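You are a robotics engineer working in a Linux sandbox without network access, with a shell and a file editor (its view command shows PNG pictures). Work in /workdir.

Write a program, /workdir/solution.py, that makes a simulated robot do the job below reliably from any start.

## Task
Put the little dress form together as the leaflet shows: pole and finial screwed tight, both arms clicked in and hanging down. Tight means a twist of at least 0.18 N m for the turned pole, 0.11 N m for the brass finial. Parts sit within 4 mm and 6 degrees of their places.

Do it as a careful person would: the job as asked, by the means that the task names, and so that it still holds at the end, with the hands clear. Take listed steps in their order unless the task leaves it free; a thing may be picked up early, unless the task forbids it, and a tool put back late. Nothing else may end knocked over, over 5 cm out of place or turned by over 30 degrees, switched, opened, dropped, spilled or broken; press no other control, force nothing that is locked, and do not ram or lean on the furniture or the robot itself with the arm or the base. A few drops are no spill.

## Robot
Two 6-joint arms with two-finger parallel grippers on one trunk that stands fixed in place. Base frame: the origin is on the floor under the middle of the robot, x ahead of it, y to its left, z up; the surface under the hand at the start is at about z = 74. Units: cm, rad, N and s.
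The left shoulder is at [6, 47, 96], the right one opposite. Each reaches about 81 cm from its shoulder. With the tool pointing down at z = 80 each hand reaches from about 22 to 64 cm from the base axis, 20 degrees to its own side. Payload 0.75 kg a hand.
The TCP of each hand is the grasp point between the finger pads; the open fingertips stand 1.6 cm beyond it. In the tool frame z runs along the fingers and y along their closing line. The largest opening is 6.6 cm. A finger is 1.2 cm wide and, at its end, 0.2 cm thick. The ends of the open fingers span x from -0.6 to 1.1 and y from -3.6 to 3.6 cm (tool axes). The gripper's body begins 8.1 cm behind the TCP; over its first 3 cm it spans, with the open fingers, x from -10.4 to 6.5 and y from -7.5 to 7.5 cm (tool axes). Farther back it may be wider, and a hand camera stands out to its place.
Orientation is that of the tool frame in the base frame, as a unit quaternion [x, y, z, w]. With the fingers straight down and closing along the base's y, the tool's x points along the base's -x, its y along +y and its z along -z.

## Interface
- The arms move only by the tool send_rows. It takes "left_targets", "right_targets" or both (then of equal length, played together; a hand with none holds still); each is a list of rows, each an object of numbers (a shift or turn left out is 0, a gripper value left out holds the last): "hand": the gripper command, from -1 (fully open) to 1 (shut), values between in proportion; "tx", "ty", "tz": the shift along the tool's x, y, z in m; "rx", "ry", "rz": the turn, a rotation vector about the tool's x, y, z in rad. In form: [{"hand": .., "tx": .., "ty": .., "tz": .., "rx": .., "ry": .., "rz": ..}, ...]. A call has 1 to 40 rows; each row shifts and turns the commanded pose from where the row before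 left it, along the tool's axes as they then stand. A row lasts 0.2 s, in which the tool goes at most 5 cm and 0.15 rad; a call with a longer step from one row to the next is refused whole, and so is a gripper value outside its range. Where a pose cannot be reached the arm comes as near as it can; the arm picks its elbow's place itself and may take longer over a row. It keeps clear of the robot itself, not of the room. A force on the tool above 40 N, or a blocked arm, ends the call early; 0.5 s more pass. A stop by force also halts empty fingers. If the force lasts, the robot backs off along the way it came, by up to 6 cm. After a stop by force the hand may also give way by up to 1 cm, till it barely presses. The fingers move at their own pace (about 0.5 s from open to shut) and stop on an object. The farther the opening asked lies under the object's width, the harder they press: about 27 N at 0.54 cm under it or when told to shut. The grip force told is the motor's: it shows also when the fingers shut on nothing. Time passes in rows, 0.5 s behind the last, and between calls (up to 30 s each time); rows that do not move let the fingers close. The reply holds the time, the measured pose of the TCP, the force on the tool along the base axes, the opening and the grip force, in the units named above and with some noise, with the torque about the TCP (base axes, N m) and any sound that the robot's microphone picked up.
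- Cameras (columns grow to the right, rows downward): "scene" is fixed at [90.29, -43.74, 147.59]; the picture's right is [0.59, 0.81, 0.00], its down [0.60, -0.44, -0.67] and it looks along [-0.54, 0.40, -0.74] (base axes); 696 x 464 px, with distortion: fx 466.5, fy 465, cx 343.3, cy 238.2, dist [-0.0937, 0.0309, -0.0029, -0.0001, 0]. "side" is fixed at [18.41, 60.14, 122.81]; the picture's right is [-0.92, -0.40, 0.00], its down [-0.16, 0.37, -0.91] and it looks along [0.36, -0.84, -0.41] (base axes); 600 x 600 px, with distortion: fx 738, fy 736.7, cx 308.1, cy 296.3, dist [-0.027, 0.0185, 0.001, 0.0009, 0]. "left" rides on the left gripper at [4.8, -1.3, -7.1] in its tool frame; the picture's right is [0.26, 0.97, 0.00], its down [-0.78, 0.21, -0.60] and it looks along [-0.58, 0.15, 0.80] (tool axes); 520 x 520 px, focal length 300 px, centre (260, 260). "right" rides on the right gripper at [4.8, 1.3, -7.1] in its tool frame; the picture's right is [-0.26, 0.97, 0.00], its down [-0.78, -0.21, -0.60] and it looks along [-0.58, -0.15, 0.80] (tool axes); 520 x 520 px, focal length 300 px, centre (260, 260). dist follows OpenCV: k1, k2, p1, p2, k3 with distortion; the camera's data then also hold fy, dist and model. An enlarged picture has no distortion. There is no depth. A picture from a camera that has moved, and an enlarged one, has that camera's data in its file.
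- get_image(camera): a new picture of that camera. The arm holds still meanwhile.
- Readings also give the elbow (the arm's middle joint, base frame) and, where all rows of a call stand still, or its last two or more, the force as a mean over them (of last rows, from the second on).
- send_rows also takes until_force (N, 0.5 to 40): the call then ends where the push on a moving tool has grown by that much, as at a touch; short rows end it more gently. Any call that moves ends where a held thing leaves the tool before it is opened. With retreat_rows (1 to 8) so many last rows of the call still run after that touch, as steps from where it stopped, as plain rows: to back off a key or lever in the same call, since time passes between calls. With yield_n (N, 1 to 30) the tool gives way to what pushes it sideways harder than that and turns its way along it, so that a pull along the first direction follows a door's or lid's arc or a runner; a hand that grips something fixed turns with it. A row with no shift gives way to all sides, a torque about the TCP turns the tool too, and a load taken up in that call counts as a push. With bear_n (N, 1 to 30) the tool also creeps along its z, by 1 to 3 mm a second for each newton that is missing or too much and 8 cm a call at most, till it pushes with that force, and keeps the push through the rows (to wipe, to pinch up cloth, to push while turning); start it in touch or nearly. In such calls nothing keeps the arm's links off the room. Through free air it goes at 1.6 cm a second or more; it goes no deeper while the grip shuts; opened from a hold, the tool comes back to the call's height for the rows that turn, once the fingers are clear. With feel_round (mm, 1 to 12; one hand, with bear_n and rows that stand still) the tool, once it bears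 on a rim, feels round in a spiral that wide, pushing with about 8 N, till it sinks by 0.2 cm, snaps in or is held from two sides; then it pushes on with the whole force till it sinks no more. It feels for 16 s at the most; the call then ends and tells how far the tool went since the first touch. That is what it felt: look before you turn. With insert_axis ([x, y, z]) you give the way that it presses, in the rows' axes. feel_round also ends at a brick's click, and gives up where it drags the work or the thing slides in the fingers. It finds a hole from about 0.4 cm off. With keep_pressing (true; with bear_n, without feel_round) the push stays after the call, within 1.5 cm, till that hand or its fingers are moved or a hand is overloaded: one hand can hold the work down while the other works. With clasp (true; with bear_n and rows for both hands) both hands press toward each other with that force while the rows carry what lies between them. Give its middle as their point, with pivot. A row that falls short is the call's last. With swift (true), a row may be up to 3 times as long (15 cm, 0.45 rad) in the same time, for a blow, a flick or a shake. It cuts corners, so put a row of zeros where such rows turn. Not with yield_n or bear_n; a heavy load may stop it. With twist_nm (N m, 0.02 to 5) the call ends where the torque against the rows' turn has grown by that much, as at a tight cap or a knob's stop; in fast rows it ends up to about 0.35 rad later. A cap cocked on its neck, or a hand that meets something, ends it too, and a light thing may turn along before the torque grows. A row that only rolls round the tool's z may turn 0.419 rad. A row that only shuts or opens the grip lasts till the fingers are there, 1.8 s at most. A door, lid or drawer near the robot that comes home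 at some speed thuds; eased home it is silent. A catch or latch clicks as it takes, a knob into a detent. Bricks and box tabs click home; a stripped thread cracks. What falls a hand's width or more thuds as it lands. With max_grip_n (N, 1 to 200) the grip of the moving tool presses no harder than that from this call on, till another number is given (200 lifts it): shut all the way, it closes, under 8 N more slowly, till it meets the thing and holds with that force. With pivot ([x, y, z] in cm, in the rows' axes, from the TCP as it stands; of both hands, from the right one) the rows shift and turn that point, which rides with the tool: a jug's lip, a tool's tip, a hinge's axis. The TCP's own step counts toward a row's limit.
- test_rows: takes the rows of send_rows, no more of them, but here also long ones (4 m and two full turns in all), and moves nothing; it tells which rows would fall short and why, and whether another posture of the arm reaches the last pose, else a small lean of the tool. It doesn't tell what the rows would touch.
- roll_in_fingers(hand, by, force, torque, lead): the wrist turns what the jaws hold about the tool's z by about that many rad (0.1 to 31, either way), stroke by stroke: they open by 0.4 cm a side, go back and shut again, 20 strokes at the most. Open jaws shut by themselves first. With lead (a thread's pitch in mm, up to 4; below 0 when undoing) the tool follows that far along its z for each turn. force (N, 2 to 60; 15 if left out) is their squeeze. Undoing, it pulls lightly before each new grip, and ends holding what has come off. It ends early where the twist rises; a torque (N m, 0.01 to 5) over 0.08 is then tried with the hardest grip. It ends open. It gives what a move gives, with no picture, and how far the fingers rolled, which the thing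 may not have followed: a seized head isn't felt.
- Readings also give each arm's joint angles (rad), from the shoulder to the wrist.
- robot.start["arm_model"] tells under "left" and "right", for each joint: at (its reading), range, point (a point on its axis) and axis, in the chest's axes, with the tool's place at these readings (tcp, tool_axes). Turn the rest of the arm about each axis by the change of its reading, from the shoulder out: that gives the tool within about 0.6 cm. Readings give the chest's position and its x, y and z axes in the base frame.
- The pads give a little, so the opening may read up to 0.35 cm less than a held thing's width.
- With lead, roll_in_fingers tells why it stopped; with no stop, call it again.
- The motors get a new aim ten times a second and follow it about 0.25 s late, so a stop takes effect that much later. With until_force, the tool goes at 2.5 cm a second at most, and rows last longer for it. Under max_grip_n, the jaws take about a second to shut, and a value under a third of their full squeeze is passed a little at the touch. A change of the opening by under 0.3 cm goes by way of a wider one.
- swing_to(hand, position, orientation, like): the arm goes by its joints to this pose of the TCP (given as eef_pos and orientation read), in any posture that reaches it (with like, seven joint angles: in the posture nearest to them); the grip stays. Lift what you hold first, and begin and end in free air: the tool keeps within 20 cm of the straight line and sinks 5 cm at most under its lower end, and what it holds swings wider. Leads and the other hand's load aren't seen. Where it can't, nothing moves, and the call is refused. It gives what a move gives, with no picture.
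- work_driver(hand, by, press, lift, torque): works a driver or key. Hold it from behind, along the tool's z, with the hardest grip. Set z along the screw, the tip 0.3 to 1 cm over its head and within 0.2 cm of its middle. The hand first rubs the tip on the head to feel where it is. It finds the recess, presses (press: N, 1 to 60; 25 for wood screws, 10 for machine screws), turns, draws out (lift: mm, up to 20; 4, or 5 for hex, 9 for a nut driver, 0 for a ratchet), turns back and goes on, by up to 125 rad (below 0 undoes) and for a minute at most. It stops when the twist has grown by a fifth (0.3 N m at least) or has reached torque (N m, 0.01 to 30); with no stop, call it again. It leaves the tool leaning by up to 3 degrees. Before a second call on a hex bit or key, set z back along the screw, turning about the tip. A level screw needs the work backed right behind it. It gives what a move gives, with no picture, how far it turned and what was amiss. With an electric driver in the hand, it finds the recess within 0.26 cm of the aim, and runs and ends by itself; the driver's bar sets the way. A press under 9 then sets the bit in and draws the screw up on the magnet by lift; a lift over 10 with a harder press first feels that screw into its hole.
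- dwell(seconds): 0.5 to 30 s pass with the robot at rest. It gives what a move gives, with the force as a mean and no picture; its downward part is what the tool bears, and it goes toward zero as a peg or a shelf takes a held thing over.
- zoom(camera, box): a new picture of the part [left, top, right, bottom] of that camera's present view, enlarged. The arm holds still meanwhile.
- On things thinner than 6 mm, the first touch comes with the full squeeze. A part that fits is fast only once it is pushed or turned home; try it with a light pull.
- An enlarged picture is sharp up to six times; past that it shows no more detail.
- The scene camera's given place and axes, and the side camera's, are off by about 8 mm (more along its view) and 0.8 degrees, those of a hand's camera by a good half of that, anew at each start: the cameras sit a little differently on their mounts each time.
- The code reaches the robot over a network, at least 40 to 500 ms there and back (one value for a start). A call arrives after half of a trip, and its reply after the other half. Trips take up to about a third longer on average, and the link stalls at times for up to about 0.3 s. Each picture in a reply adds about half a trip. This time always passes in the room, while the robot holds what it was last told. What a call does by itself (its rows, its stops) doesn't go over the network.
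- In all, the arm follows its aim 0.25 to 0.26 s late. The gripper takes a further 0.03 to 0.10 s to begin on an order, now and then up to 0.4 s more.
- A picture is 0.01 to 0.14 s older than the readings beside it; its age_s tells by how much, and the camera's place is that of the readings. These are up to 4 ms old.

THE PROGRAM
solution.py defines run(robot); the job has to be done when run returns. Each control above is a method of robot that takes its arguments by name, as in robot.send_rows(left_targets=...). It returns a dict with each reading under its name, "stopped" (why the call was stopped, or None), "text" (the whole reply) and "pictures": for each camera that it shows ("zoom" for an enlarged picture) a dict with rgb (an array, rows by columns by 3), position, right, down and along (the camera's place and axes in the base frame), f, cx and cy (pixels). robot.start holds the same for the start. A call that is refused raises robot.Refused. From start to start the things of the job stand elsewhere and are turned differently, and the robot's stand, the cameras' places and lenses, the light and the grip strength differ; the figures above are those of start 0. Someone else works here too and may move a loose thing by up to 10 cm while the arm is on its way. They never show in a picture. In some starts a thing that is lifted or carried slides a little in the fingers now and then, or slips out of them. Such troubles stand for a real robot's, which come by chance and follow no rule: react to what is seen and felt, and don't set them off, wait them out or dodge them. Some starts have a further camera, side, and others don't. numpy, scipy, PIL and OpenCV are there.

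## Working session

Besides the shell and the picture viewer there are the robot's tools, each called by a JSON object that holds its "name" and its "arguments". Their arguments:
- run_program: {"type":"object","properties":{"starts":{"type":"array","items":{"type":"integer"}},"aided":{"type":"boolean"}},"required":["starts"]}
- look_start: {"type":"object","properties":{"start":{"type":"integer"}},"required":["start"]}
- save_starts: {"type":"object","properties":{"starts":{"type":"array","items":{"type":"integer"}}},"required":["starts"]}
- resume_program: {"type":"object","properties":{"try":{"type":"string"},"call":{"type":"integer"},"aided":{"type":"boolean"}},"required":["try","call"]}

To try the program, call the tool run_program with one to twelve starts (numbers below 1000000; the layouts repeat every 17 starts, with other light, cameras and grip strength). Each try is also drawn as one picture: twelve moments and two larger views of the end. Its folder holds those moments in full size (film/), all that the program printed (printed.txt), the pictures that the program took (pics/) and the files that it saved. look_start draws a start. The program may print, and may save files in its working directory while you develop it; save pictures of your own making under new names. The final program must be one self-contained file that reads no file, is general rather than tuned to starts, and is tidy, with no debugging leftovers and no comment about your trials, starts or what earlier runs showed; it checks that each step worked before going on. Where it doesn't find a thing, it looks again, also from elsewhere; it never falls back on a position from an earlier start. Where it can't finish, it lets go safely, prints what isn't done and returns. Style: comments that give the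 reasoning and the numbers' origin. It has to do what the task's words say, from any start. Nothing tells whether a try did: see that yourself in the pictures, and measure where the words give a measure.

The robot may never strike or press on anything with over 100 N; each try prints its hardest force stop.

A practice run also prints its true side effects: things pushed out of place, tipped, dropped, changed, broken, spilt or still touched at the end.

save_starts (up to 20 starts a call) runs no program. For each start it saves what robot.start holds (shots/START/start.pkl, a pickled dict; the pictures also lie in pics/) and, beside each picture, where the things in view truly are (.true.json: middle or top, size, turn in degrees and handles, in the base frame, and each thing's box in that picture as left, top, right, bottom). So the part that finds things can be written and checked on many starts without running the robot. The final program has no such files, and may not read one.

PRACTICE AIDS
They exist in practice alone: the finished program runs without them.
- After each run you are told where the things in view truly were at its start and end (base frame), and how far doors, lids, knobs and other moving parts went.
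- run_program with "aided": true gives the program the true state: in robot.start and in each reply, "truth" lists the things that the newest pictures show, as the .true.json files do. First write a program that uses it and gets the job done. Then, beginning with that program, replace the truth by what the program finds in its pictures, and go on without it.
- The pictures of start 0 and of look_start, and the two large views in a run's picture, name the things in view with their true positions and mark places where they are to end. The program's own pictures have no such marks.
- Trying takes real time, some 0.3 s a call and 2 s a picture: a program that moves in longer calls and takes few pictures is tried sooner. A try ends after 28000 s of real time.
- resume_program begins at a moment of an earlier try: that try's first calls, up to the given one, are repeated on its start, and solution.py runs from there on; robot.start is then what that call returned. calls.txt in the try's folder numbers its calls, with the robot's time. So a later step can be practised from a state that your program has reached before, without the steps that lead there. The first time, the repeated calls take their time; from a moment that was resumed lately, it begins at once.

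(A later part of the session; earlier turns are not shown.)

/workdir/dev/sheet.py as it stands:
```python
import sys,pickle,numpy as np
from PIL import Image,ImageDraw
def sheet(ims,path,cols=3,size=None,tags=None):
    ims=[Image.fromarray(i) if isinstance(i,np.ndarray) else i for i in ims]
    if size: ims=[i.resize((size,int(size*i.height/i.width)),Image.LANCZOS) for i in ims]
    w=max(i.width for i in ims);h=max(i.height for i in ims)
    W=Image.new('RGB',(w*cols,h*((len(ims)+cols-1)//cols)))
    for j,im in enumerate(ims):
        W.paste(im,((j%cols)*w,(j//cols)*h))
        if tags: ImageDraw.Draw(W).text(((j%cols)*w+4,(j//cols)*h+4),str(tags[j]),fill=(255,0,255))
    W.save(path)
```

```bash
cd /workdir; cat src/87_screwing.py src/95_job.py; cat dev/harness.py
```

```text
# ---------------------------------------------------------------------------------------------
# Screwing: long strokes of the last joint, with the fingers straight down the part's axis
# ---------------------------------------------------------------------------------------------
ROLLS = np.linspace(-2.9, 2.9, 30)


class Screwer(Fitter):
    def over(self, part, R):
        """The tool on the part's axis at its holding height, turned about like R."""
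        height, _, beyond = HOLDS[part.name]
        return frame(carry(part.pose, UP * (height + beyond)), turn_between(R[:, 2], -UP) @ R)

    def straddle(self, hand, part):
        """Lower the open fingers round a part that stands on the stack."""
        tool = self.over(part, tool_axes(heading(part.centre - hand.shoulder)))
        rise = carry(part.pose, part.points)[:, 2].max() + TIP + 0.8 - tool[2, 3]
        postures = hand.postures(tool)[:1] + hand.postures(shifted(tool, UP * rise), 0.02)[:1]
        if len(postures) < 2:
            raise Trouble(f"the {hand.side} arm does not reach over the {part.name}")
        self.go(hand, [np.r_[postures[0][:5], roll] for roll in ROLLS[::3]] + postures, HOLDS[part.name][1] + 1.6)
        if not self.sight.look(hand.camera, part, part.parent)[0]:
            raise Trouble(f"the {part.name} is not seen on its stud")
        hand.settle(shifted(self.over(part, hand.pose[:3, :3]), UP * rise), 0.3, 1)
        hand.glide(self.over(part, hand.pose[:3, :3]))

    def sweep(self, hand):
        """The widest range through which the last joint can turn in this posture."""
        postures = np.c_[np.tile(hand.joints[:5], (len(ROLLS), 1)), ROLLS]
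        free = (self.room.clearance(hand, postures, None, [], self.stack()) > 0.7) & (roomy(postures) > 0.3)
        runs = [ROLLS[list(run)] for ok, run in itertools.groupby(range(len(ROLLS)), free.__getitem__) if ok]
        run = max(runs, key=len, default=[])
        if len(run) < 6:
            raise Trouble(f"the {hand.side} hand has no room to turn")
        return run[0], run[-1]

    def regrip(self, hand, part, roll, squeeze):
        """Open a little, turn the empty fingers to `roll`, centre them and grip again.
        Returns the twist that the empty turn took."""
        hand.grip(HOLDS[part.name][1] + 1.0)
        way = np.sign(roll - hand.joints[5])
        hand.roll(roll - hand.joints[5])
        friction = way * hand.moment[2]
        self.belief.loosen(self.foot.slot, [0.15, 0.15, 0, 0, 0, 0])
        self.belief.loosen(part.slot, [0, 0, 0.08, 0, 0, 0])
        self.sight.look(hand.camera, part, part.parent)
        hand.settle(self.over(part, hand.pose[:3, :3]), 0.12, 2)
        hand.grip(0, squeeze)
        return friction

    def wrench(self, hand, twist):
        """Turn on in small steps, since a stop lets the joint spring back; True once the twist
        reads so high three times over. Pressing down keeps the foot from turning on the table."""
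        hand.feed(shifted(hand.pose, -UP * 0.25), UP, 0)
        twists = [0, 0]
        while len(twists) < 14 and np.mean(twists[-3:]) < twist:
            hand.roll(0.025)
            twists.append(hand.moment[2])
        hand.relax()
        return np.mean(twists[-3:]) >= twist

    def screw(self, hand, part, tight, squeeze):
        """Turn the part in till the twist is well over `tight`. The reading includes the last
        joint's friction, which shows when the empty fingers turn back."""
        self.straddle(hand, part)
        low, high = self.sweep(hand)
        turned, frictions, margin = 0.0, [], 1.6
        while turned < 70:  # the threads take up to 6 turns, and the fingers slip a little
            frictions.append(self.regrip(hand, part, low, squeeze))
            hand.feed(shifted(hand.pose, -UP * 0.15), UP, 0)
            stopped = hand.roll(high - 0.25 - hand.joints[5], twist_nm=0.6 * tight)
            turned += max(hand.joints[5] - low, 1)
            if stopped:
                if self.wrench(hand, margin * tight + max(np.median(frictions), 0.03)):
                    return self.release(hand, part)
                # Something slipped: squeeze harder next time, and settle for a little less.
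                squeeze, margin = squeeze + 2, max(margin - 0.1, 1.3)
        raise Trouble(f"the {part.name} does not get tight")

    def steady(self, hand):
        """Hold the torso's neck from the side, under the cap, so that it cannot turn on its rod."""
        neck, options = carry(self.torso.pose, UP * 18.95), []
        for pitch, swing in itertools.product((90, 100), range(-45, 46, 15)):
            R = tool_axes(heading(neck - hand.shoulder) + swing * DEG, pitch * DEG)
            tool = frame(neck - R[:, 2] * 1.1, R)
            rated = self.rate(hand, [tool @ frame((0, 0, -back)) for back in (0, 3, 7)], 4.8, [], self.stack())
            if rated:
                options.append((rated[0], Grasp(inverse(self.torso.pose) @ tool, 2.95, 0), rated[1]))
        if not options:
            raise Trouble(f"the {hand.side} arm does not reach the torso's neck")
        self.close_on(hand, self.torso, *min(options, key=lambda option: option[0])[1:])
        self.belief.loosen(self.torso.slot, [0.1, 0.1, 0.03, 0.007, 0.007, 0.02])
# ---------------------------------------------------------------------------------------------
# The job: the leaflet's steps, each tried again after a look round if it goes wrong
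# ---------------------------------------------------------------------------------------------
class Job(Hanger):
    def steps(self):
        return [("finding the parts", self.survey),
                ("1, the iron foot", self.set_foot),
                ("2, the pin dish", lambda: self.put_on(self.dish)),
                ("3, the pole, screwed tight", self.screw_pole),
                ("4, the collar", lambda: self.put_on(self.collar)),
                ("5, the torso", self.put_torso_on),
                ("6, the neck cap", lambda: self.put_on(self.cap)),
                ("7, the finial, screwed tight", self.screw_finial),
                ("8, the first padded arm", lambda: self.add_arms(1)),
                ("8, the second padded arm", lambda: self.add_arms(2)),
                ("a last look", self.look_over)]

    def put_on(self, part):
        mate = self.mates[part]
        if part.parent is None or not mate.loose and not self.seated(part, mate):
            self.mount(part)

    def put_torso_on(self):
        self.lay_arms_ready()
        self.put_on(self.torso)

    def screw_pole(self):
        self.put_on(self.pole)
        self.screw(self.worker, self.pole, 0.18, 40)
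        self.check_screwed(self.pole)

    def screw_finial(self):
        self.put_on(self.finial)
        self.steady(self.helper)
        self.screw(self.worker, self.finial, 0.11, 21)
        self.release(self.helper, self.torso)
        self.check_screwed(self.finial)

    def check_screwed(self, part):
        self.belief.loosen(part.slot, [0, 0, 0.3, 0, 0, 0])
        self.view_mate(self.helper, part, self.mates[part])
        self.confirm(self.helper, part, self.mates[part], 0.25)

    def socket_for(self, arm):
        """The shoulder that the arm hangs in, else the free one, else the one toward the helper."""
        sides = [np.sign(a.local[0, 3]) * (1 if a is arm else -1) for a in self.arms if a.parent is self.torso]
        return self.socket(sides[0] if sides else
                           np.sign(self.torso.pose[:3, 0] @ (self.helper.shoulder - self.torso.centre)))

    def add_arms(self, count):
        """See to it that so many padded arms hang right."""
        arms = sorted(self.arms, key=lambda a: (a.parent is None, np.linalg.norm(a.centre - self.helper.shoulder)))
        for arm in arms[:count]:
            if arm.parent is None or not self.seated(arm, self.socket_for(arm)):
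                self.hang(arm, self.socket_for(arm))

    def look_over(self):
        """With the hands off, see that the arms are still on and hang straight down."""
        self.add_arms(2)
        arms = sorted(self.arms, key=lambda a: np.linalg.norm(a.centre - self.helper.shoulder))
        for hand, arm in zip((self.helper, self.worker), arms):
            self.view_mate(hand, arm, self.socket_for(arm))
            self.belief.loosen(arm.slot, [0.1, 0.02, 0.02, 0.05, 0.005, 0.005])
            self.confirm(hand, arm, self.socket_for(arm))
        for hand in self.hands:
            self.park(hand)

    def free_hand(self, hand):
        """Bring a hand to a safe state: nothing held, and clear of the parts."""
        hand.read(self.robot.dwell(seconds=0.5))
        hand.relax()
        part = hand.held
        if part is not None and hand.gap < HOLDS[part.name][1] - 0.5:
            part.lose()
            hand.held = hand.taken_from = None
        if hand.way_out is not None:
            way_out, hand.way_out = hand.way_out, None
            hand.glide(way_out)
        if hand.held is not None:
            self.put_back(hand)
        else:
            hand.grip(hand.gap + 1.6)
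            near = min((p for p in self.parts if p.known), default=None,
                       key=lambda p: np.linalg.norm(carry(p.pose, p.points) - hand.pose[:3, 3], axis=1).min())
            if near is not None and self.room.clearance(hand, hand.joints, but=[self.room.other(hand)])[0] < 2.5:
                self.back_off(hand, near)

    def recover(self):
        for hand in sorted(self.hands, key=lambda h: h.held is None):
            self.free_hand(hand)
        if self.room.clutter.size or self.room.bare.any():
            self.look_round()

    def work(self):
        """Returns the steps that are not done."""
        steps = self.steps()
        for done, (name, step) in enumerate(steps):
            for attempt in range(5):
                try:
                    if attempt:
                        self.recover()
                    step()
                    break
                except Trouble as trouble:
                    print(f"Step {name}: {trouble}.")
            else:
                return [name for name, _ in steps[done:]]
        return []

    def give_up(self):
        for action in (self.free_hand, self.park):
            for hand in self.hands:
                try:
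                    action(hand)
                except Trouble as trouble:
                    print(f"While letting go: {trouble}.")


def finish(job):
    left = job.work()
    if left:
        job.give_up()
        print("Not done:", "; ".join(left))
    else:
        print("The dress form is together.")


def run(robot):
    finish(Job(robot))
import os,pickle,base64,zlib,time,traceback,sys
np.set_printoptions(precision=3,suppress=True,linewidth=200)
cv2.setNumThreads(1)
LOG=open('log.txt','w')
def log(*a):
    print(G['calls'],*a,file=LOG); LOG.flush()
G=dict(calls=0,t=0,truth={},reply=None,n=0,pics=True)
class Spy:
    def __init__(s,robot): s._r=robot; s.start=robot.start; s.Refused=robot.Refused
    def __getattr__(s,name):
        if name.startswith('_'): raise AttributeError(name)
        f=getattr(s._r,name)
        def call(**k):
            if time.time()-T0>G.get('cap',4300): raise SystemExit
            r=f(**k); G['calls']+=1; G['t']=r.get('t',G['t']); G['reply']=r
            if r.get('pictures') and r.get('truth'): G['truth']=r['truth']
            odd=[l for l in r['text'].split('\n') if l.strip() and not l.startswith(('left_','right_','chest','truth','t:','left joints allow','right joints allow','stops so far'))]
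            odd=[l for l in odd if not (name in('zoom','get_image','swing_to','dwell') and not r.get('stopped') and G.get('quiet',1))]
            if odd: log('TEXT',name,' | '.join(odd)[:400],[(k,r[k]) for k in r if not k.startswith(('left','right','chest','truth','text','pictures')) and k not in('t','stopped')])
            return r
        return call
    def __getstate__(s): return {}
def overlay(view,room,name,note=''):
    im=view.rgb.copy();view.pose=view.camera.pose
    for p in room.parts:
        if p.known and (p.centre-view.eye)@view.pose[:3,2]>2:
            e=Edges(view,p.solids,p.pose,room.screens(view.camera,[p]))
            if len(e.points):
                u=np.round(e.pixels(view,p.pose)[0]).astype(int); im[u[:,1],u[:,0]]=(0,255,0)
    cv2.putText(im,name+' '+note,(4,14),0,0.45,(255,255,0),1)
    cv2.imwrite(name+'.jpg',im[:,:,::-1],[1,92])
_fit,_all=Sight.fit,Sight.measure_all
def fit(s,view,part):
    f=_fit(s,view,part)
    if f.count>=20: view.notes=getattr(view,'notes',[])+['%s %.2f/%.0f/%.1f'%(part.name.split()[-1],f.support,f.surprise,f.share)+(' d'+str(f.twist[:3].round(2)) if np.abs(f.twist[:3]).max()>.08 else '')]
    return f
_bs=Sight.best_spin
def bs(s,view,part):
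    a=_bs(s,view,part)
    if a: view.notes=getattr(view,'notes',[])+['SPIN %.1f'%a]
    return a
Sight.best_spin=bs
def measure_all(s,view,first=()):
    view.notes=[]
    if 'job' in G and not os.path.exists('st/%d.pkl'%G['calls']):
        os.makedirs('st',exist_ok=True);pickle.dump(snapshot(G['job'])|dict(camera=view.camera.name,first=[s.room.parts.index(p) for p in first]),open('st/%d.pkl'%G['calls'],'wb'))
    r=_all(s,view,first);G['n']+=1;name='v%03d_%s'%(G['calls'],view.camera.name)
    log(name,'f%.0f'%view.focal,', '.join(getattr(view,'notes',[])))
    if G['pics']: overlay(view,s.room,name)
    return r
Sight.fit,Sight.measure_all=fit,measure_all
_feed=Hand.feed
def feed(s,*a,**k):
    r=_feed(s,*a,**k)
    if sys._getframe(1).f_code.co_name=='close_on': log('     left',r.round(2))
    return r
Hand.feed=feed
_send=Hand.send
def send(s,rows,**k):
    r=_send(s,rows,**k)
    n=sys._getframe(1).f_code.co_name
    if n=='dropping': n=sys._getframe(2).f_code.co_name
    if G.get('verbose',1): log(' '+s.side[0],n+('' if n=='feed' else str(len(rows))),'%.2f %.2f %.2f'%tuple(s.pose[:3,3]),'F %.0f %.0f %.1f'%tuple(s.force),*(['Mz',s.moment[2]] if n=='roll' else []),*(['gap',s.gap,s.grip_force] if n=='grip' else []),*(['q',s.joints.round(2)] if len(rows)>9 else []))
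    return r
Hand.send=send
def true_of(part):
    c=[t for t in G['truth'] if t['name']==part.name]
    return min(c,key=lambda t:np.linalg.norm(part.centre-t['centre'])) if c else None
def compare(job,*parts):
    for p in parts or job.parts:
        t=true_of(p)
        if t and p.known: log('  ',p.name,'est',p.centre.round(2),'est-true',(p.centre-t['centre']).round(2),'tilt est %.1f true'%(angle_between(p.pose[:3,2],UP)/DEG),t['tilt'],'yaw',t['yaw'])
def snapshot(job):
    ix=lambda x,l:None if x is None else l.index(x)
    return dict(cov=job.belief.covariance,hands=[{k:getattr(h,k) for k in('mount','command','way','shut','way_out','strength')}|dict(gap=h.gap,err=h.linkage.errors,joints=h.joints,held=ix(h.held,job.parts)) for h in job.hands],
      nodes=[(n.local,ix(n.parent,job.belief.nodes),getattr(n,'known',None)) if isinstance(n,Body) else None for n in job.belief.nodes],
      lens={c.name:(c.lens.focal,c.lens.centre,c.lens.size) for c in job.belief.nodes if isinstance(c,Camera)},calls=G['calls'],step=G.get('step',0),
      room={k:getattr(job.room,k) for k in('clutter','bare','reaches')},worker=ix(getattr(job,'worker',None),job.hands),place=getattr(job,'place',None))
def checkpoint(job,name):
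    job.robot.dwell(seconds=0.5)
    pickle.dump(snapshot(job),open('ck_%s.pkl'%name,'wb'));log('CHECKPOINT',name,G['calls'],'t',G['t'])
def restore(cls,robot,d):
    pics={}
    for n,(f,c,size) in d['lens'].items():
        pics[n]=dict(rgb=np.zeros((size[1],size[0],3),np.uint8),position=[0,0,0],right=[1,0,0],down=[0,1,0],along=[0,0,1],f=f,cx=c[0]+.5,cy=c[1]+.5)
    robot.start=dict(robot.start if 'left_eef_pos' in robot.start else robot.dwell(seconds=0.5),pictures=pics)
    job=cls(robot)
    for n,x in zip(job.belief.nodes,d['nodes']):
        if x: n.local=x[0];n.parent=None if x[1] is None else job.belief.nodes[x[1]];n.known=x[2];n.lost=isinstance(n,Part) and (not n.known or abs(n.local[2,2])<.7 and n.solids is not ARM)
    for h,x in zip(job.hands,d['hands']):
        for k in('mount','command','way','shut','way_out','strength'): setattr(h,k,x.get(k,11.8))
        h.linkage.errors=x['err'];h.held=None if x['held'] is None else job.parts[x['held']]
    job.belief.covariance=d['cov'];vars(job.room).update(d['room']);G['calls']=d['calls']
    if d['worker'] is not None: job.worker,job.helper,job.place=job.hands[d['worker']],job.hands[1-d['worker']],d['place']
    return job
def mv(m): return 'None' if m is None else '%s cost %.1f pitch %.0f -> %s'%(m.hand.side,m.cost,angle_between(-m.grasp.local[:3,2],UP)/DEG if m.grasp else 0,m.goal[:3,3].round(0))
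def loud(cls,name,fmt=None,cmp=False):
    f=getattr(cls,name)
    def g(s,*a,**k):
        nm=[x.name if isinstance(x,Part) else x.side if isinstance(x,Hand) else mv(x) if isinstance(x,Move) else '' for x in a];t=time.process_time()
        if not fmt: log('>>',name,*nm)
        r=f(s,*a,**k)
        if fmt: log('>>',name,*nm,fmt(s,r),'cpu %.1f'%(time.process_time()-t))
        if cmp: compare(s,*[x for x in a if isinstance(x,Part)])
        return r
    setattr(cls,name,g)
loud(Carrier,'plan_work',lambda s,r:(s.worker.side,s.place,[p.name for p in r]))
loud(Carrier,'arrange',lambda s,r:mv(r))
loud(Sight,'aim',lambda s,r:r)
loud(Sight,'find',lambda s,r:r)
loud(Fitter,'standing_out',lambda s,r:'%.2f aside %.2f'%r)
for n in 'take put_down let_go insert confirm straddle steady present plug press recover free_hand look_round regrip turn_over'.split(): loud(Job,n,cmp=n in('put_down','confirm'))
_T=Trouble.__init__
def _ti(s,*a): _T(s,*a);G['where']=[f.name for f in traceback.extract_stack()[-9:-1] if f.name not in('g','<lambda>')]
Trouble.__init__=_ti
_print=print
def print(*a,**k):
    _print(*a,**k)
    if not k: log('PRINT',*a,G.get('where'))
def main(robot):
    job=restore(Job,robot,CK) if 'CK' in globals() else Job(robot);first=CK['step'] if 'CK' in globals() else 0
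    G['job']=job
    def wrap(i,name,step):
        def f():
            if G.get('step')!=i:
                G['step']=i
                if i>first: checkpoint(job,i)
            if i>=G.get('stop',99): raise SystemExit
            log('== STEP',i,name,'t',G['t'],'real %.0f cpu %.0f'%(time.time()-T0,time.process_time()));step()
            if i==0: compare(job);cv2.imwrite('map.png',(job.room.bare*120+job.room.covered(job.parts)*100).astype(np.uint8)[::-1,::-1]);log(job.room.reaches.T)
        return name,f
    steps=[wrap(i,*s) for i,s in enumerate(job.steps())][first:];job.steps=lambda:steps
    try: finish(job)
    except SystemExit: pass
    log('END t',G['t'],'real %.0f cpu %.0f'%(time.time()-T0,time.process_time()))
T0=time.time()
def seed_from_truth(job,truth,sd=0.5):
    for t in truth:
        c=np.array(t['centre']);cand=[p for p in job.parts if p.name==t['name']]
        if not cand or any(p.known and np.linalg.norm(p.centre-c)<4 for p in cand): continue
        p=[p for p in cand if not p.known]
        if not p: continue
        p=p[0];yaw=t['yaw']*DEG
        if p.name=='padded arm':
            x=level(yaw+np.pi/2);z=level(yaw)*np.sign(np.cos(yaw))+UP*.022;R=np.c_[x,np.cross(z,x),z]
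            o=c-R@p.middle;o[2]=74.99;p.put(None,frame(o,R),[sd,sd,.03,.015,.01,.05])
        else: p.put(None,frame([c[0],c[1],74],about(2,yaw)),[sd,sd,.01,.001,.001,.05*(p is job.torso)])
        p.known=True
def run(robot):
    global T0;T0=time.time()
    robot=Spy(robot)
    try: main(robot)
    except Exception: log(traceback.format_exc())
```

```bash
cd /workdir; cat dev/e8.py; grep -v "^[0-9]*  [lr] \|left \[" runs/040_start52/log.txt | grep -v " v[0-9]*_" | cut -c1-220 | tail -90; tail -15 runs/040_start58/log.txt
```

```text
def state(job,arm):
    T=arm.local@ARM[0].pose;o,ax=T[:3,3],T[:3,2];s=-o[0]/ax[0];p=o+s*ax
    return 'gap %.2f F %.0f along %.2f depth %.2f roll %.0f'%(job.right.gap,job.right.grip_force,s,p[2],np.arcsin(arm.local[2,0])/DEG)
_grip=Hand.grip
def grip(s,gap,force=200): return _grip(s,gap,G.get('force',200) if gap==0 else force)
Hand.grip=grip
def main(robot):
    job=G['job']=Job(robot);G['pics']=True;G['cap']=1500
    job.survey();job.plan_work();h=job.right;job.park(job.left)
    arm=min(job.arms,key=lambda a:np.linalg.norm(a.centre-h.shoulder))
    places=job.free_places(arm,h);move=min(job.stops(arm),key=lambda m:m.cost+5*(m.hand is not h));job.shift(arm,move)
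    trials=[(0,1.25,200,-3),(0,.85,200,-3),(.52,1.3,200,-3),(0,1.25,12,-3),(0,.85,12,-3),(0,1.05,200,-3),(.35,1.2,200,-3),(0,1.25,200,-3),(0,.85,200,-3),(0,1.0,200,-2.3),(0,1.0,200,-4),(.2,1.1,200,-3),(0,.85,12,-3),(0,1.25,200,-3),(.52,1.3,200,-3),(0,.85,200,-3),(0,1.1,20,-3),(0,1.1,200,-3)]
    for lean,depth,force,along in trials:
        try:
            P=arm.pose@ARM[0].pose;roll=np.arcsin(arm.pose[2,0]);best=None
            for az in heading(P[2,:3])+np.add.outer([0,np.pi],[lean,-lean]).ravel():
                R=tool_axes(az,-90*DEG);tool=P@frame(UP*along-R[:,2]*depth,R)
                if tool[2,2]<-.5 and (best is None or tool[:3,2]@arm.pose[:3,0]>best[:3,2]@arm.pose[:3,0]): best=tool
            g=Grasp(inverse(arm.pose)@best,1.7,0);g.gap=2.8 if lean>.3 else 3.6
            move=job.choose(arm,[g],[(0,arm.pose)],3,[h])
            if move is None: log('TRIAL none',lean,depth);continue
            G['force']=force;job.close_on(h,arm,g,move.taking);G['force']=200
            h.taken_from=arm.pose;job.attach(h,arm,g);out='rest roll %.0f | '%(roll/DEG)+state(job,arm)
            h.glide(shifted(h.pose,UP*4));arm.loosen_spin(.3);job.sight.look(h.camera,arm);out+=' | '+state(job,arm)
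            q=h.joints;up=np.r_[q[0],.3,1.6,0,.3,q[5]]
            h.travel(job.room.plan(h,np.r_[q[0],.2,1.6,0,1.0,q[5]]));h.travel([np.r_[q[0],.2,1.6,-1.5,1.3,-1.0],np.r_[q[0],.2,1.6,0,1.0,q[5]]])
            arm.loosen_spin(.4);job.belief.loosen(arm.slot,[.2,.03,.2,.02,.03,.02]);job.sight.look(h.camera,arm);out+=' | '+state(job,arm)
            log('TRIAL lean %.2f depth %.2f force %d along %.1f: '%(lean,depth,force,along)+out)
            spot=np.r_[carry(h.taken_from,arm.middle)[:2],TABLE_Z]
            goals=[(abs(turn_of(p[:3,:3]@h.taken_from[:3,:3].T)[2]),p) for p in [job.resting(arm,spot,y) for y in np.arange(72)*5*DEG]]
            job.put_down(arm,job.deliver(h,sorted(goals,key=lambda g:g[0])[:3],3))
        except Trouble as e:
            G['force']=200;log('TRIAL trouble',lean,depth,e);job.recover()
300 TRIAL lean 0.00 depth 1.25 force 200 along -3.0: rest roll 20 | gap 1.57 F 34 along -2.97 depth 1.09 roll -20 | gap 1.57 F 33 along -2.99 depth 0.84 roll -32 | gap 1.57 F 33 along -3.00 depth 0.78 roll -31
300 >> put_down padded arm right cost 0.9 pitch 0 -> [33. -7. 75.]
309 >> let_go right    
312    padded arm est [31.9  -0.52 74.85] est-true [ 1.8   0.38 -0.55] tilt est 88.7 true 150 yaw 1.0
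314 TRIAL trouble 0 0.85 the padded arm is not where it was
314 >> recover
314 >> free_hand left
317 >> free_hand right
320 >> look_round
325 >> aim left      True cpu 0.1
326 >> find padded arm  False cpu 2.5
327 >> aim left      True cpu 0.1
328 >> find padded arm  False cpu 3.4
330 >> aim right      True cpu 0.1
331 >> find padded arm  False cpu 4.4
332 >> aim right      True cpu 0.1
333 >> find padded arm  False cpu 5.0
335 >> aim left      True cpu 0.1
336 >> find padded arm  False cpu 5.0
337 >> aim left      True cpu 0.1
338 >> find padded arm  False cpu 4.5
340 >> aim right      True cpu 0.1
341 >> find padded arm  False cpu 4.5
342 >> aim right      True cpu 0.1
343 >> find padded arm  False cpu 4.5
345 >> aim left      True cpu 0.1
346 >> find padded arm  False cpu 5.0
347 >> aim left      True cpu 0.1
348 >> find padded arm  False cpu 5.2
350 >> aim right      True cpu 0.1
351 >> find padded arm  False cpu 5.7
352 >> aim right      True cpu 0.1
353 >> find padded arm  False cpu 5.7
355 >> find padded arm  False cpu 6.7
356 >> find padded arm  False cpu 6.9
357 >> aim left      True cpu 0.1
358 >> find padded arm  False cpu 7.2
359 >> aim left      True cpu 0.1
360 >> find padded arm  False cpu 7.7
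362 >> aim right      True cpu 0.1
363 >> find padded arm  False cpu 7.8
364 >> aim right      True cpu 0.1
365 >> find padded arm  False cpu 8.6
367 >> aim left      True cpu 0.1
368 >> find padded arm  False cpu 8.0
369 >> aim left      True cpu 0.1
370 >> find padded arm  False cpu 8.7
372 >> aim right      True cpu 0.1
373 >> find padded arm  False cpu 7.9
374 >> aim right      True cpu 0.1
375 >> find padded arm  False cpu 8.8
377 >> aim left      True cpu 0.1
378 >> find padded arm  False cpu 8.6
379 >> aim left      True cpu 0.1
380 >> find padded arm  False cpu 7.8
382 >> aim right      True cpu 0.1
383 >> find padded arm  False cpu 8.2
384 >> aim right      True cpu 0.1
385 >> find padded arm  False cpu 8.1
385 Traceback (most recent call last):
  File "solution.py", line 2896, in main
    G['force']=force;job.close_on(h,arm,g,move.taking);G['force']=200
                     ~~~~~~~~~~~~^^^^^^^^^^^^^^^^^^^^^
  File "solution.py", line 1832, in close_on
    raise Trouble(f"the {part.name} is not where it was")
<run_path>.Trouble: the padded arm is not where it was

During handling of the above exception, another exception occurred:

Traceback (most recent call last):
  File "solution.py", line 2871, in run
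    try: main(robot)
         ~~~~^^^^^^^
  File "solution.py", line 2907, in main
    G['force']=200;log('TRIAL trouble',lean,depth,e);job.recover()
                                                     ~~~~~~~~~~~^^
  File "solution.py", line 2821, in g
    r=f(s,*a,**k)
  File "solution.py", line 2680, in recover
    self.look_round()
    ~~~~~~~~~~~~~~~^^
  File "solution.py", line 2821, in g
    r=f(s,*a,**k)
  File "solution.py", line 2031, in look_round
    self.gather(loose, searches, itertools.chain(views, self.wide_views()))
    ~~~~~~~~~~~^^^^^^^^^^^^^^^^^^^^^^^^^^^^^^^^^^^^^^^^^^^^^^^^^^^^^^^^^^^^
  File "solution.py", line 1973, in gather
    raise Trouble(f"the {missing[0]} is nowhere to be seen")
<run_path>.Trouble: the padded arm is nowhere to be seen

    move.hand.feed(self.tool_for(move.hand, shifted(move.goal, UP * height)), gain=0.7)
    ~~~~~~~~~~~~~~^^^^^^^^^^^^^^^^^^^^^^^^^^^^^^^^^^^^^^^^^^^^^^^^^^^^^^^^^^^^^^^^^^^^^
  File "solution.py", line 2773, in feed
    r=_feed(s,*a,**k)
  File "solution.py", line 1001, in feed
    if self.send(self.rows([command]) + [{}])["stopped"]:
       ~~~~~~~~~^^^^^^^^^^^^^^^^^^^^^^^^^^^^^
  File "solution.py", line 2779, in send
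    r=_send(s,rows,**k)
  File "solution.py", line 904, in send
    reply = self.robot.send_rows(**{self.side + "_targets": rows[first:first + 40]}, **options)
  File "solution.py", line 780, in call
    raise Trouble(f"{control} was refused: {refusal}")
<run_path>.Trouble: send_rows was refused: row 1 steps farther than a row can; nothing moved
```

```bash
cd /workdir; grep "TRIAL\|est-true\|PRINT" runs/040_start52/log.txt | cut -c1-260 | tail -40; echo; grep "TRIAL" runs/040_start58/log.txt; sed -n '/^4[5-9] \|^5[0-5] /p' runs/040_start58/log.txt | cut -c1-200 | tail -40
```

```text
67    padded arm est [ 47.92 -22.48  74.84] est-true [ 0.12  0.12 -0.06] tilt est 88.7 true 90 yaw 0.0
85 TRIAL lean 0.00 depth 1.25 force 200 along -3.0: rest roll -1 | gap 1.76 F 33 along -3.33 depth 0.98 roll 1 | gap 1.76 F 33 along -3.40 depth 0.90 roll 1 | gap 1.76 F 33 along -3.39 depth 0.89 roll 1
98    padded arm est [ 48.11 -21.48  74.81] est-true [ 0.11  0.12 -0.09] tilt est 88.5 true 90 yaw 0.0
115 TRIAL lean 0.00 depth 0.85 force 200 along -3.0: rest roll -3 | gap 1.73 F 33 along -2.99 depth 0.74 roll 3 | gap 1.71 F 33 along -3.07 depth 0.62 roll 7 | gap 1.69 F 33 along -3.06 depth 0.57 roll 8
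126    padded arm est [ 47.8  -20.88  74.82] est-true [ 0.1   0.02 -0.08] tilt est 88.6 true 90 yaw 1.0
149 TRIAL lean 0.52 depth 1.30 force 200 along -3.0: rest roll -3 | gap 1.57 F 33 along -2.88 depth 1.40 roll 32 | gap 1.57 F 32 along -2.88 depth 1.38 roll 32 | gap 1.55 F 33 along -3.12 depth 1.32 roll 31
162    padded arm est [ 47.83 -20.16  74.83] est-true [ 0.13  0.04 -0.07] tilt est 88.6 true 90 yaw 0.0
183 TRIAL lean 0.00 depth 1.25 force 12 along -3.0: rest roll -2 | gap 1.84 F 10 along -3.18 depth 0.92 roll 1 | gap 1.82 F 9 along -3.25 depth 0.95 roll -4 | gap 1.82 F 10 along -3.24 depth 0.93 roll -5
195    padded arm est [ 47.8  -19.46  74.82] est-true [ 0.2   0.04 -0.08] tilt est 88.6 true 90 yaw 0.0
211 TRIAL lean 0.00 depth 0.85 force 12 along -3.0: rest roll -2 | gap 1.84 F 10 along -3.07 depth 0.75 roll 3 | gap 1.84 F 9 along -3.12 depth 0.69 roll 2 | gap 1.84 F 10 along -3.11 depth 0.67 roll 2
223    padded arm est [ 47.86 -18.8   74.85] est-true [ 0.26  1.8  -0.55] tilt est 88.7 true 150 yaw 93.0
225 TRIAL trouble 0 1.05 the padded arm is not where it was
255 TRIAL trouble 0.35 1.2 swing_to was refused: it found no way there; nothing moved
274    padded arm est [30.82 -0.73 75.11] est-true [0.12 0.17 0.21] tilt est 90.2 true 90 yaw -90.0
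300 TRIAL lean 0.00 depth 1.25 force 200 along -3.0: rest roll 20 | gap 1.57 F 34 along -2.97 depth 1.09 roll -20 | gap 1.57 F 33 along -2.99 depth 0.84 roll -32 | gap 1.57 F 33 along -3.00 depth 0.78 roll -31
312    padded arm est [31.9  -0.52 74.85] est-true [ 1.8   0.38 -0.55] tilt est 88.7 true 150 yaw 1.0
314 TRIAL trouble 0 0.85 the padded arm is not where it was
    G['force']=200;log('TRIAL trouble',lean,depth,e);job.recover()

45 v045_right f408 arm 0.93/1/0.8
46  r feed 50.34 -28.87 77.11 F -4 0 1.7
46      left [ 0.01  0.02 -0.03]
47  r feed 50.36 -28.87 76.53 F -3 0 1.7
47      left [ 0.    0.03 -0.05]
48  r feed 50.39 -28.92 76.06 F -5 -1 0.9
48      left [-0.03  0.08  0.07]
49  r feed 50.46 -28.94 75.91 F 1 -0 1.9
49      left [-0.1   0.11 -0.03]
50  r feed 50.37 -28.80 75.87 F -1 1 1.5
50      left [-0.01 -0.03  0.01]
51  r grip1 50.37 -28.80 75.86 F 0 0 5.3 gap 1.63 33.2
52  r follow7 50.22 -28.80 78.36 F 4 2 -2.4
53 v053_right f300 SPIN -0.2, arm 0.99/0/0.4 d[-0.03 -0.03  0.15]
53 >> put_down padded arm right cost 0.2 pitch 0 -> [ 60. -23.  75.]
54  r follow13 54.79 -25.00 78.99 F -2 -1 1.2 q [0.36 0.78 1.29 0.24 0.98 0.17]
55 v055_right f354 arm 0.88/1/0.3, SPIN -0.2, arm 0.98/0/0.4
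55 Traceback (most recent call last):
```

```bash
cd /workdir; sed -n '/^20[5-9] \|^21[0-9] \|^22[0-6] /p' runs/040_start52/log.txt | cut -c1-200; echo ....; sed -n '/^30[0-9] \|^31[0-4] /p' runs/040_start52/log.txt | cut -c1-200; cat dev/pics.py; cat dev/crop.py
```

```text
205  r grip1 51.50 -20.01 75.69 F -0 -0 5.6 gap 1.84 10.1
206  r follow9 51.28 -20.13 78.97 F 1 0 -1.4
207 v207_right f391 arm 0.89/0/0.4, SPIN 0.2, arm 0.96/1/0.9 d[ 0.07  0.   -0.14]
208  r follow19 46.68 -22.14 99.09 F 3 2 0.1 q [ 0.55  0.19  1.61  0.    1.   -2.68]
210  r follow53 46.81 -21.95 99.06 F 2 1 -0.4 q [ 0.55  0.19  1.6   0.    1.   -2.68]
211 v211_right f386 foot 0.99/0/0.9, dish 0.91/0/0.7, torso 0.90/0/0.3, cap 1.00/0/1.0, pole 0.87/0/0.6, arm 0.96/0/0.9
211 TRIAL lean 0.00 depth 0.85 force 12 along -3.0: rest roll -2 | gap 1.84 F 10 along -3.07 depth 0.75 roll 3 | gap 1.84 F 9 along -3.12 depth 0.69 roll 2 | gap 1.84 F 10 along -3.11 depth 0.67 roll 
211 >> put_down padded arm right cost 0.2 pitch 0 -> [ 54. -18.  75.]
212  r follow20 51.53 -19.33 78.69 F -2 -1 0.5 q [ 0.55  0.82  1.21 -0.01  1.09 -2.7 ]
213 v213_right f435 arm 0.97/0/0.9, arm 0.90/0/0.4
214  r feed 51.51 -19.26 77.51 F 1 0 1.1
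215  r feed 51.45 -19.31 76.83 F -2 -0 2.5
216  r feed 51.46 -19.29 76.49 F -2 -0 0.4
217  r feed 51.51 -19.28 76.26 F 0 0 1.4
218  r feed 51.51 -19.29 75.98 F 0 0 1.4
219  r feed 51.51 -19.29 75.74 F -1 -0 5.6
220  r relax1 51.43 -19.35 75.75 F -5 -2 1.6
220 >> let_go right    
221  r grip1 51.41 -19.34 75.77 F 1 0 -0.1 gap 3.91 0.0
222  r follow8 51.19 -19.55 80.10 F 2 1 -0.7
223 v223_right f454 arm 0.91/0/0.4, SPIN 1.2, arm 0.71/8/1.0 d[-0.08 -0.56 -1.23], SPIN 1.2, arm 0.71/8/1.0 d[-0.08 -0.56 -1.23]
223    padded arm est [ 47.86 -18.8   74.85] est-true [ 0.26  1.8  -0.55] tilt est 88.7 true 150 yaw 93.0
224  r follow6 51.63 -19.31 81.09 F 3 2 -0.2
225 v225_right f485 arm 0.89/0/0.7, SPIN 1.2, arm 0.73/8/1.0 d[ 0.03 -0.62 -1.29], SPIN 1.2, arm 0.73/8/1.0 d[ 0.03 -0.62 -1.29]
225 TRIAL trouble 0 1.05 the padded arm is not where it was
225 >> recover
225 >> free_hand left
....
300 v300_right f396 dish 0.81/3/0.4 d[ 0.19 -0.02  0.07], cap 1.00/2/1.0, pole 0.92/1/1.0, SPIN -0.2, arm 0.92/1/0.8 d[-0.16 -0.11  0.23]
300 TRIAL lean 0.00 depth 1.25 force 200 along -3.0: rest roll 20 | gap 1.57 F 34 along -2.97 depth 1.09 roll -20 | gap 1.57 F 33 along -2.99 depth 0.84 roll -32 | gap 1.57 F 33 along -3.00 depth 0.78
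300 >> put_down padded arm right cost 0.9 pitch 0 -> [33. -7. 75.]
301  r follow19 31.66 -4.40 78.47 F 4 4 -1.1 q [ 0.89  1.01  0.95  0.36  1.59 -0.83]
302 v302_right f443 arm 0.90/0/0.8
303  r feed 31.87 -4.37 77.95 F -4 -5 2.3
304  r feed 31.67 -4.47 77.01 F -1 -2 1.8
305  r feed 31.71 -4.38 76.54 F -4 -6 1.2
306  r feed 31.76 -4.32 76.16 F -4 -5 1.9
307  r feed 31.80 -4.26 76.00 F -4 -2 2.2
308  r feed 31.81 -4.26 75.96 F -4 -6 6.7
309  r relax1 31.82 -4.26 75.96 F 1 -0 2.9
309 >> let_go right    
310  r grip1 31.50 -4.12 76.50 F -3 -3 8.8 gap 3.64 0.1
311  r follow8 33.96 -3.83 80.72 F -1 -2 1.0
312 v312_right f485 SPIN 1.4, arm 0.75/9/1.0 d[-0.77 -0.03 -0.81]
312    padded arm est [31.9  -0.52 74.85] est-true [ 1.8   0.38 -0.55] tilt est 88.7 true 150 yaw 1.0
313  r follow15 31.45 -4.23 80.39 F 3 5 -2.3 q [ 1.05  0.7   1.38 -0.04  1.09 -0.6 ]
314 v314_right f470 foot 1.01/2/0.1 d[0.1  0.   0.06], dish 0.99/1/0.1, SPIN 1.2, arm 0.74/8/1.0 d[-0.59  0.03 -1.23]
314 TRIAL trouble 0 0.85 the padded arm is not where it was
314 >> recover
314 >> free_hand left
"""python3 dev/pics.py RUN_DIR call call ... -> /tmp/s.png (overlays)"""
import sys,glob
sys.path.insert(0,'/workdir/dev')
from sheet import *
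d=glob.glob('/workdir/runs/'+sys.argv[1]+'*')[0]
fs=[glob.glob('%s/v%03d_*.jpg'%(d,int(c)))[0] for c in sys.argv[2:]]
sheet([Image.open(f).convert('RGB') for f in fs],'/tmp/s.png',cols=min(3,len(fs)) if len(fs)!=4 else 2,size=440 if len(fs)>4 or len(fs)==3 else 520)
"""python3 dev/crop.py RUN call... : enlarged crops round the peg -> /tmp/s.png"""
import sys
exec(open('/workdir/dev/off.py').read())
sys.path.insert(0,'/workdir/dev')
from sheet import *
run=sys.argv[1];ims=[]
for c in map(int,sys.argv[2:]):
    job,cam,first=replay(run,c)
    view=job.sight.snap(cam);job.sight.measure_all(view,first);view.pose=cam.pose
    part=first[0];u=view.project(part.pose[:3,3]+(part.pose[:3,0]*.6 if part in job.arms else 0));r=int(2.2*view.focal/np.linalg.norm(part.pose[:3,3]-view.eye));k=440/(2*r)
    M=np.array([[k,0,220-k*u[0]],[0,k,220-k*u[1]]]);im=cv2.warpAffine(view.rgb,M,(440,440),flags=cv2.INTER_CUBIC)
    for p in job.parts:
        if p.known and (p.centre-view.eye)@view.pose[:3,2]>2:
            e=Edges(view,p.solids,p.pose,job.room.screens(cam,[p]))
            if len(e.points):
                for v in e.pixels(view,p.pose)[0]@M[:,:2].T+M[:,2]: cv2.circle(im,(int(round(v[0])),int(round(v[1]))),1,(0,255,0),-1)
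    note=''
    if part in job.arms:
        m=job.socket(np.sign((inverse(job.torso.pose)@part.pose)[0,3]));t=twist_between(m.seat,inverse(job.torso.pose)@part.pose)
        note='%s %s'%(t[:3].round(2),(t[3:]/DEG).round(1))
    cv2.putText(im,'%d %s'%(c,note),(4,14),0,0.42,(255,255,0),1);ims.append(Image.fromarray(im));print(c,cam.name,note)
sheet(ims,'/tmp/s.png',cols=min(3,len(ims)) if len(ims)!=4 else 2,size=440)
```

```bash
cd /workdir; python3 dev/pics.py 040_start52 213 223 225 302 312 314
```

```text
(no output)
```

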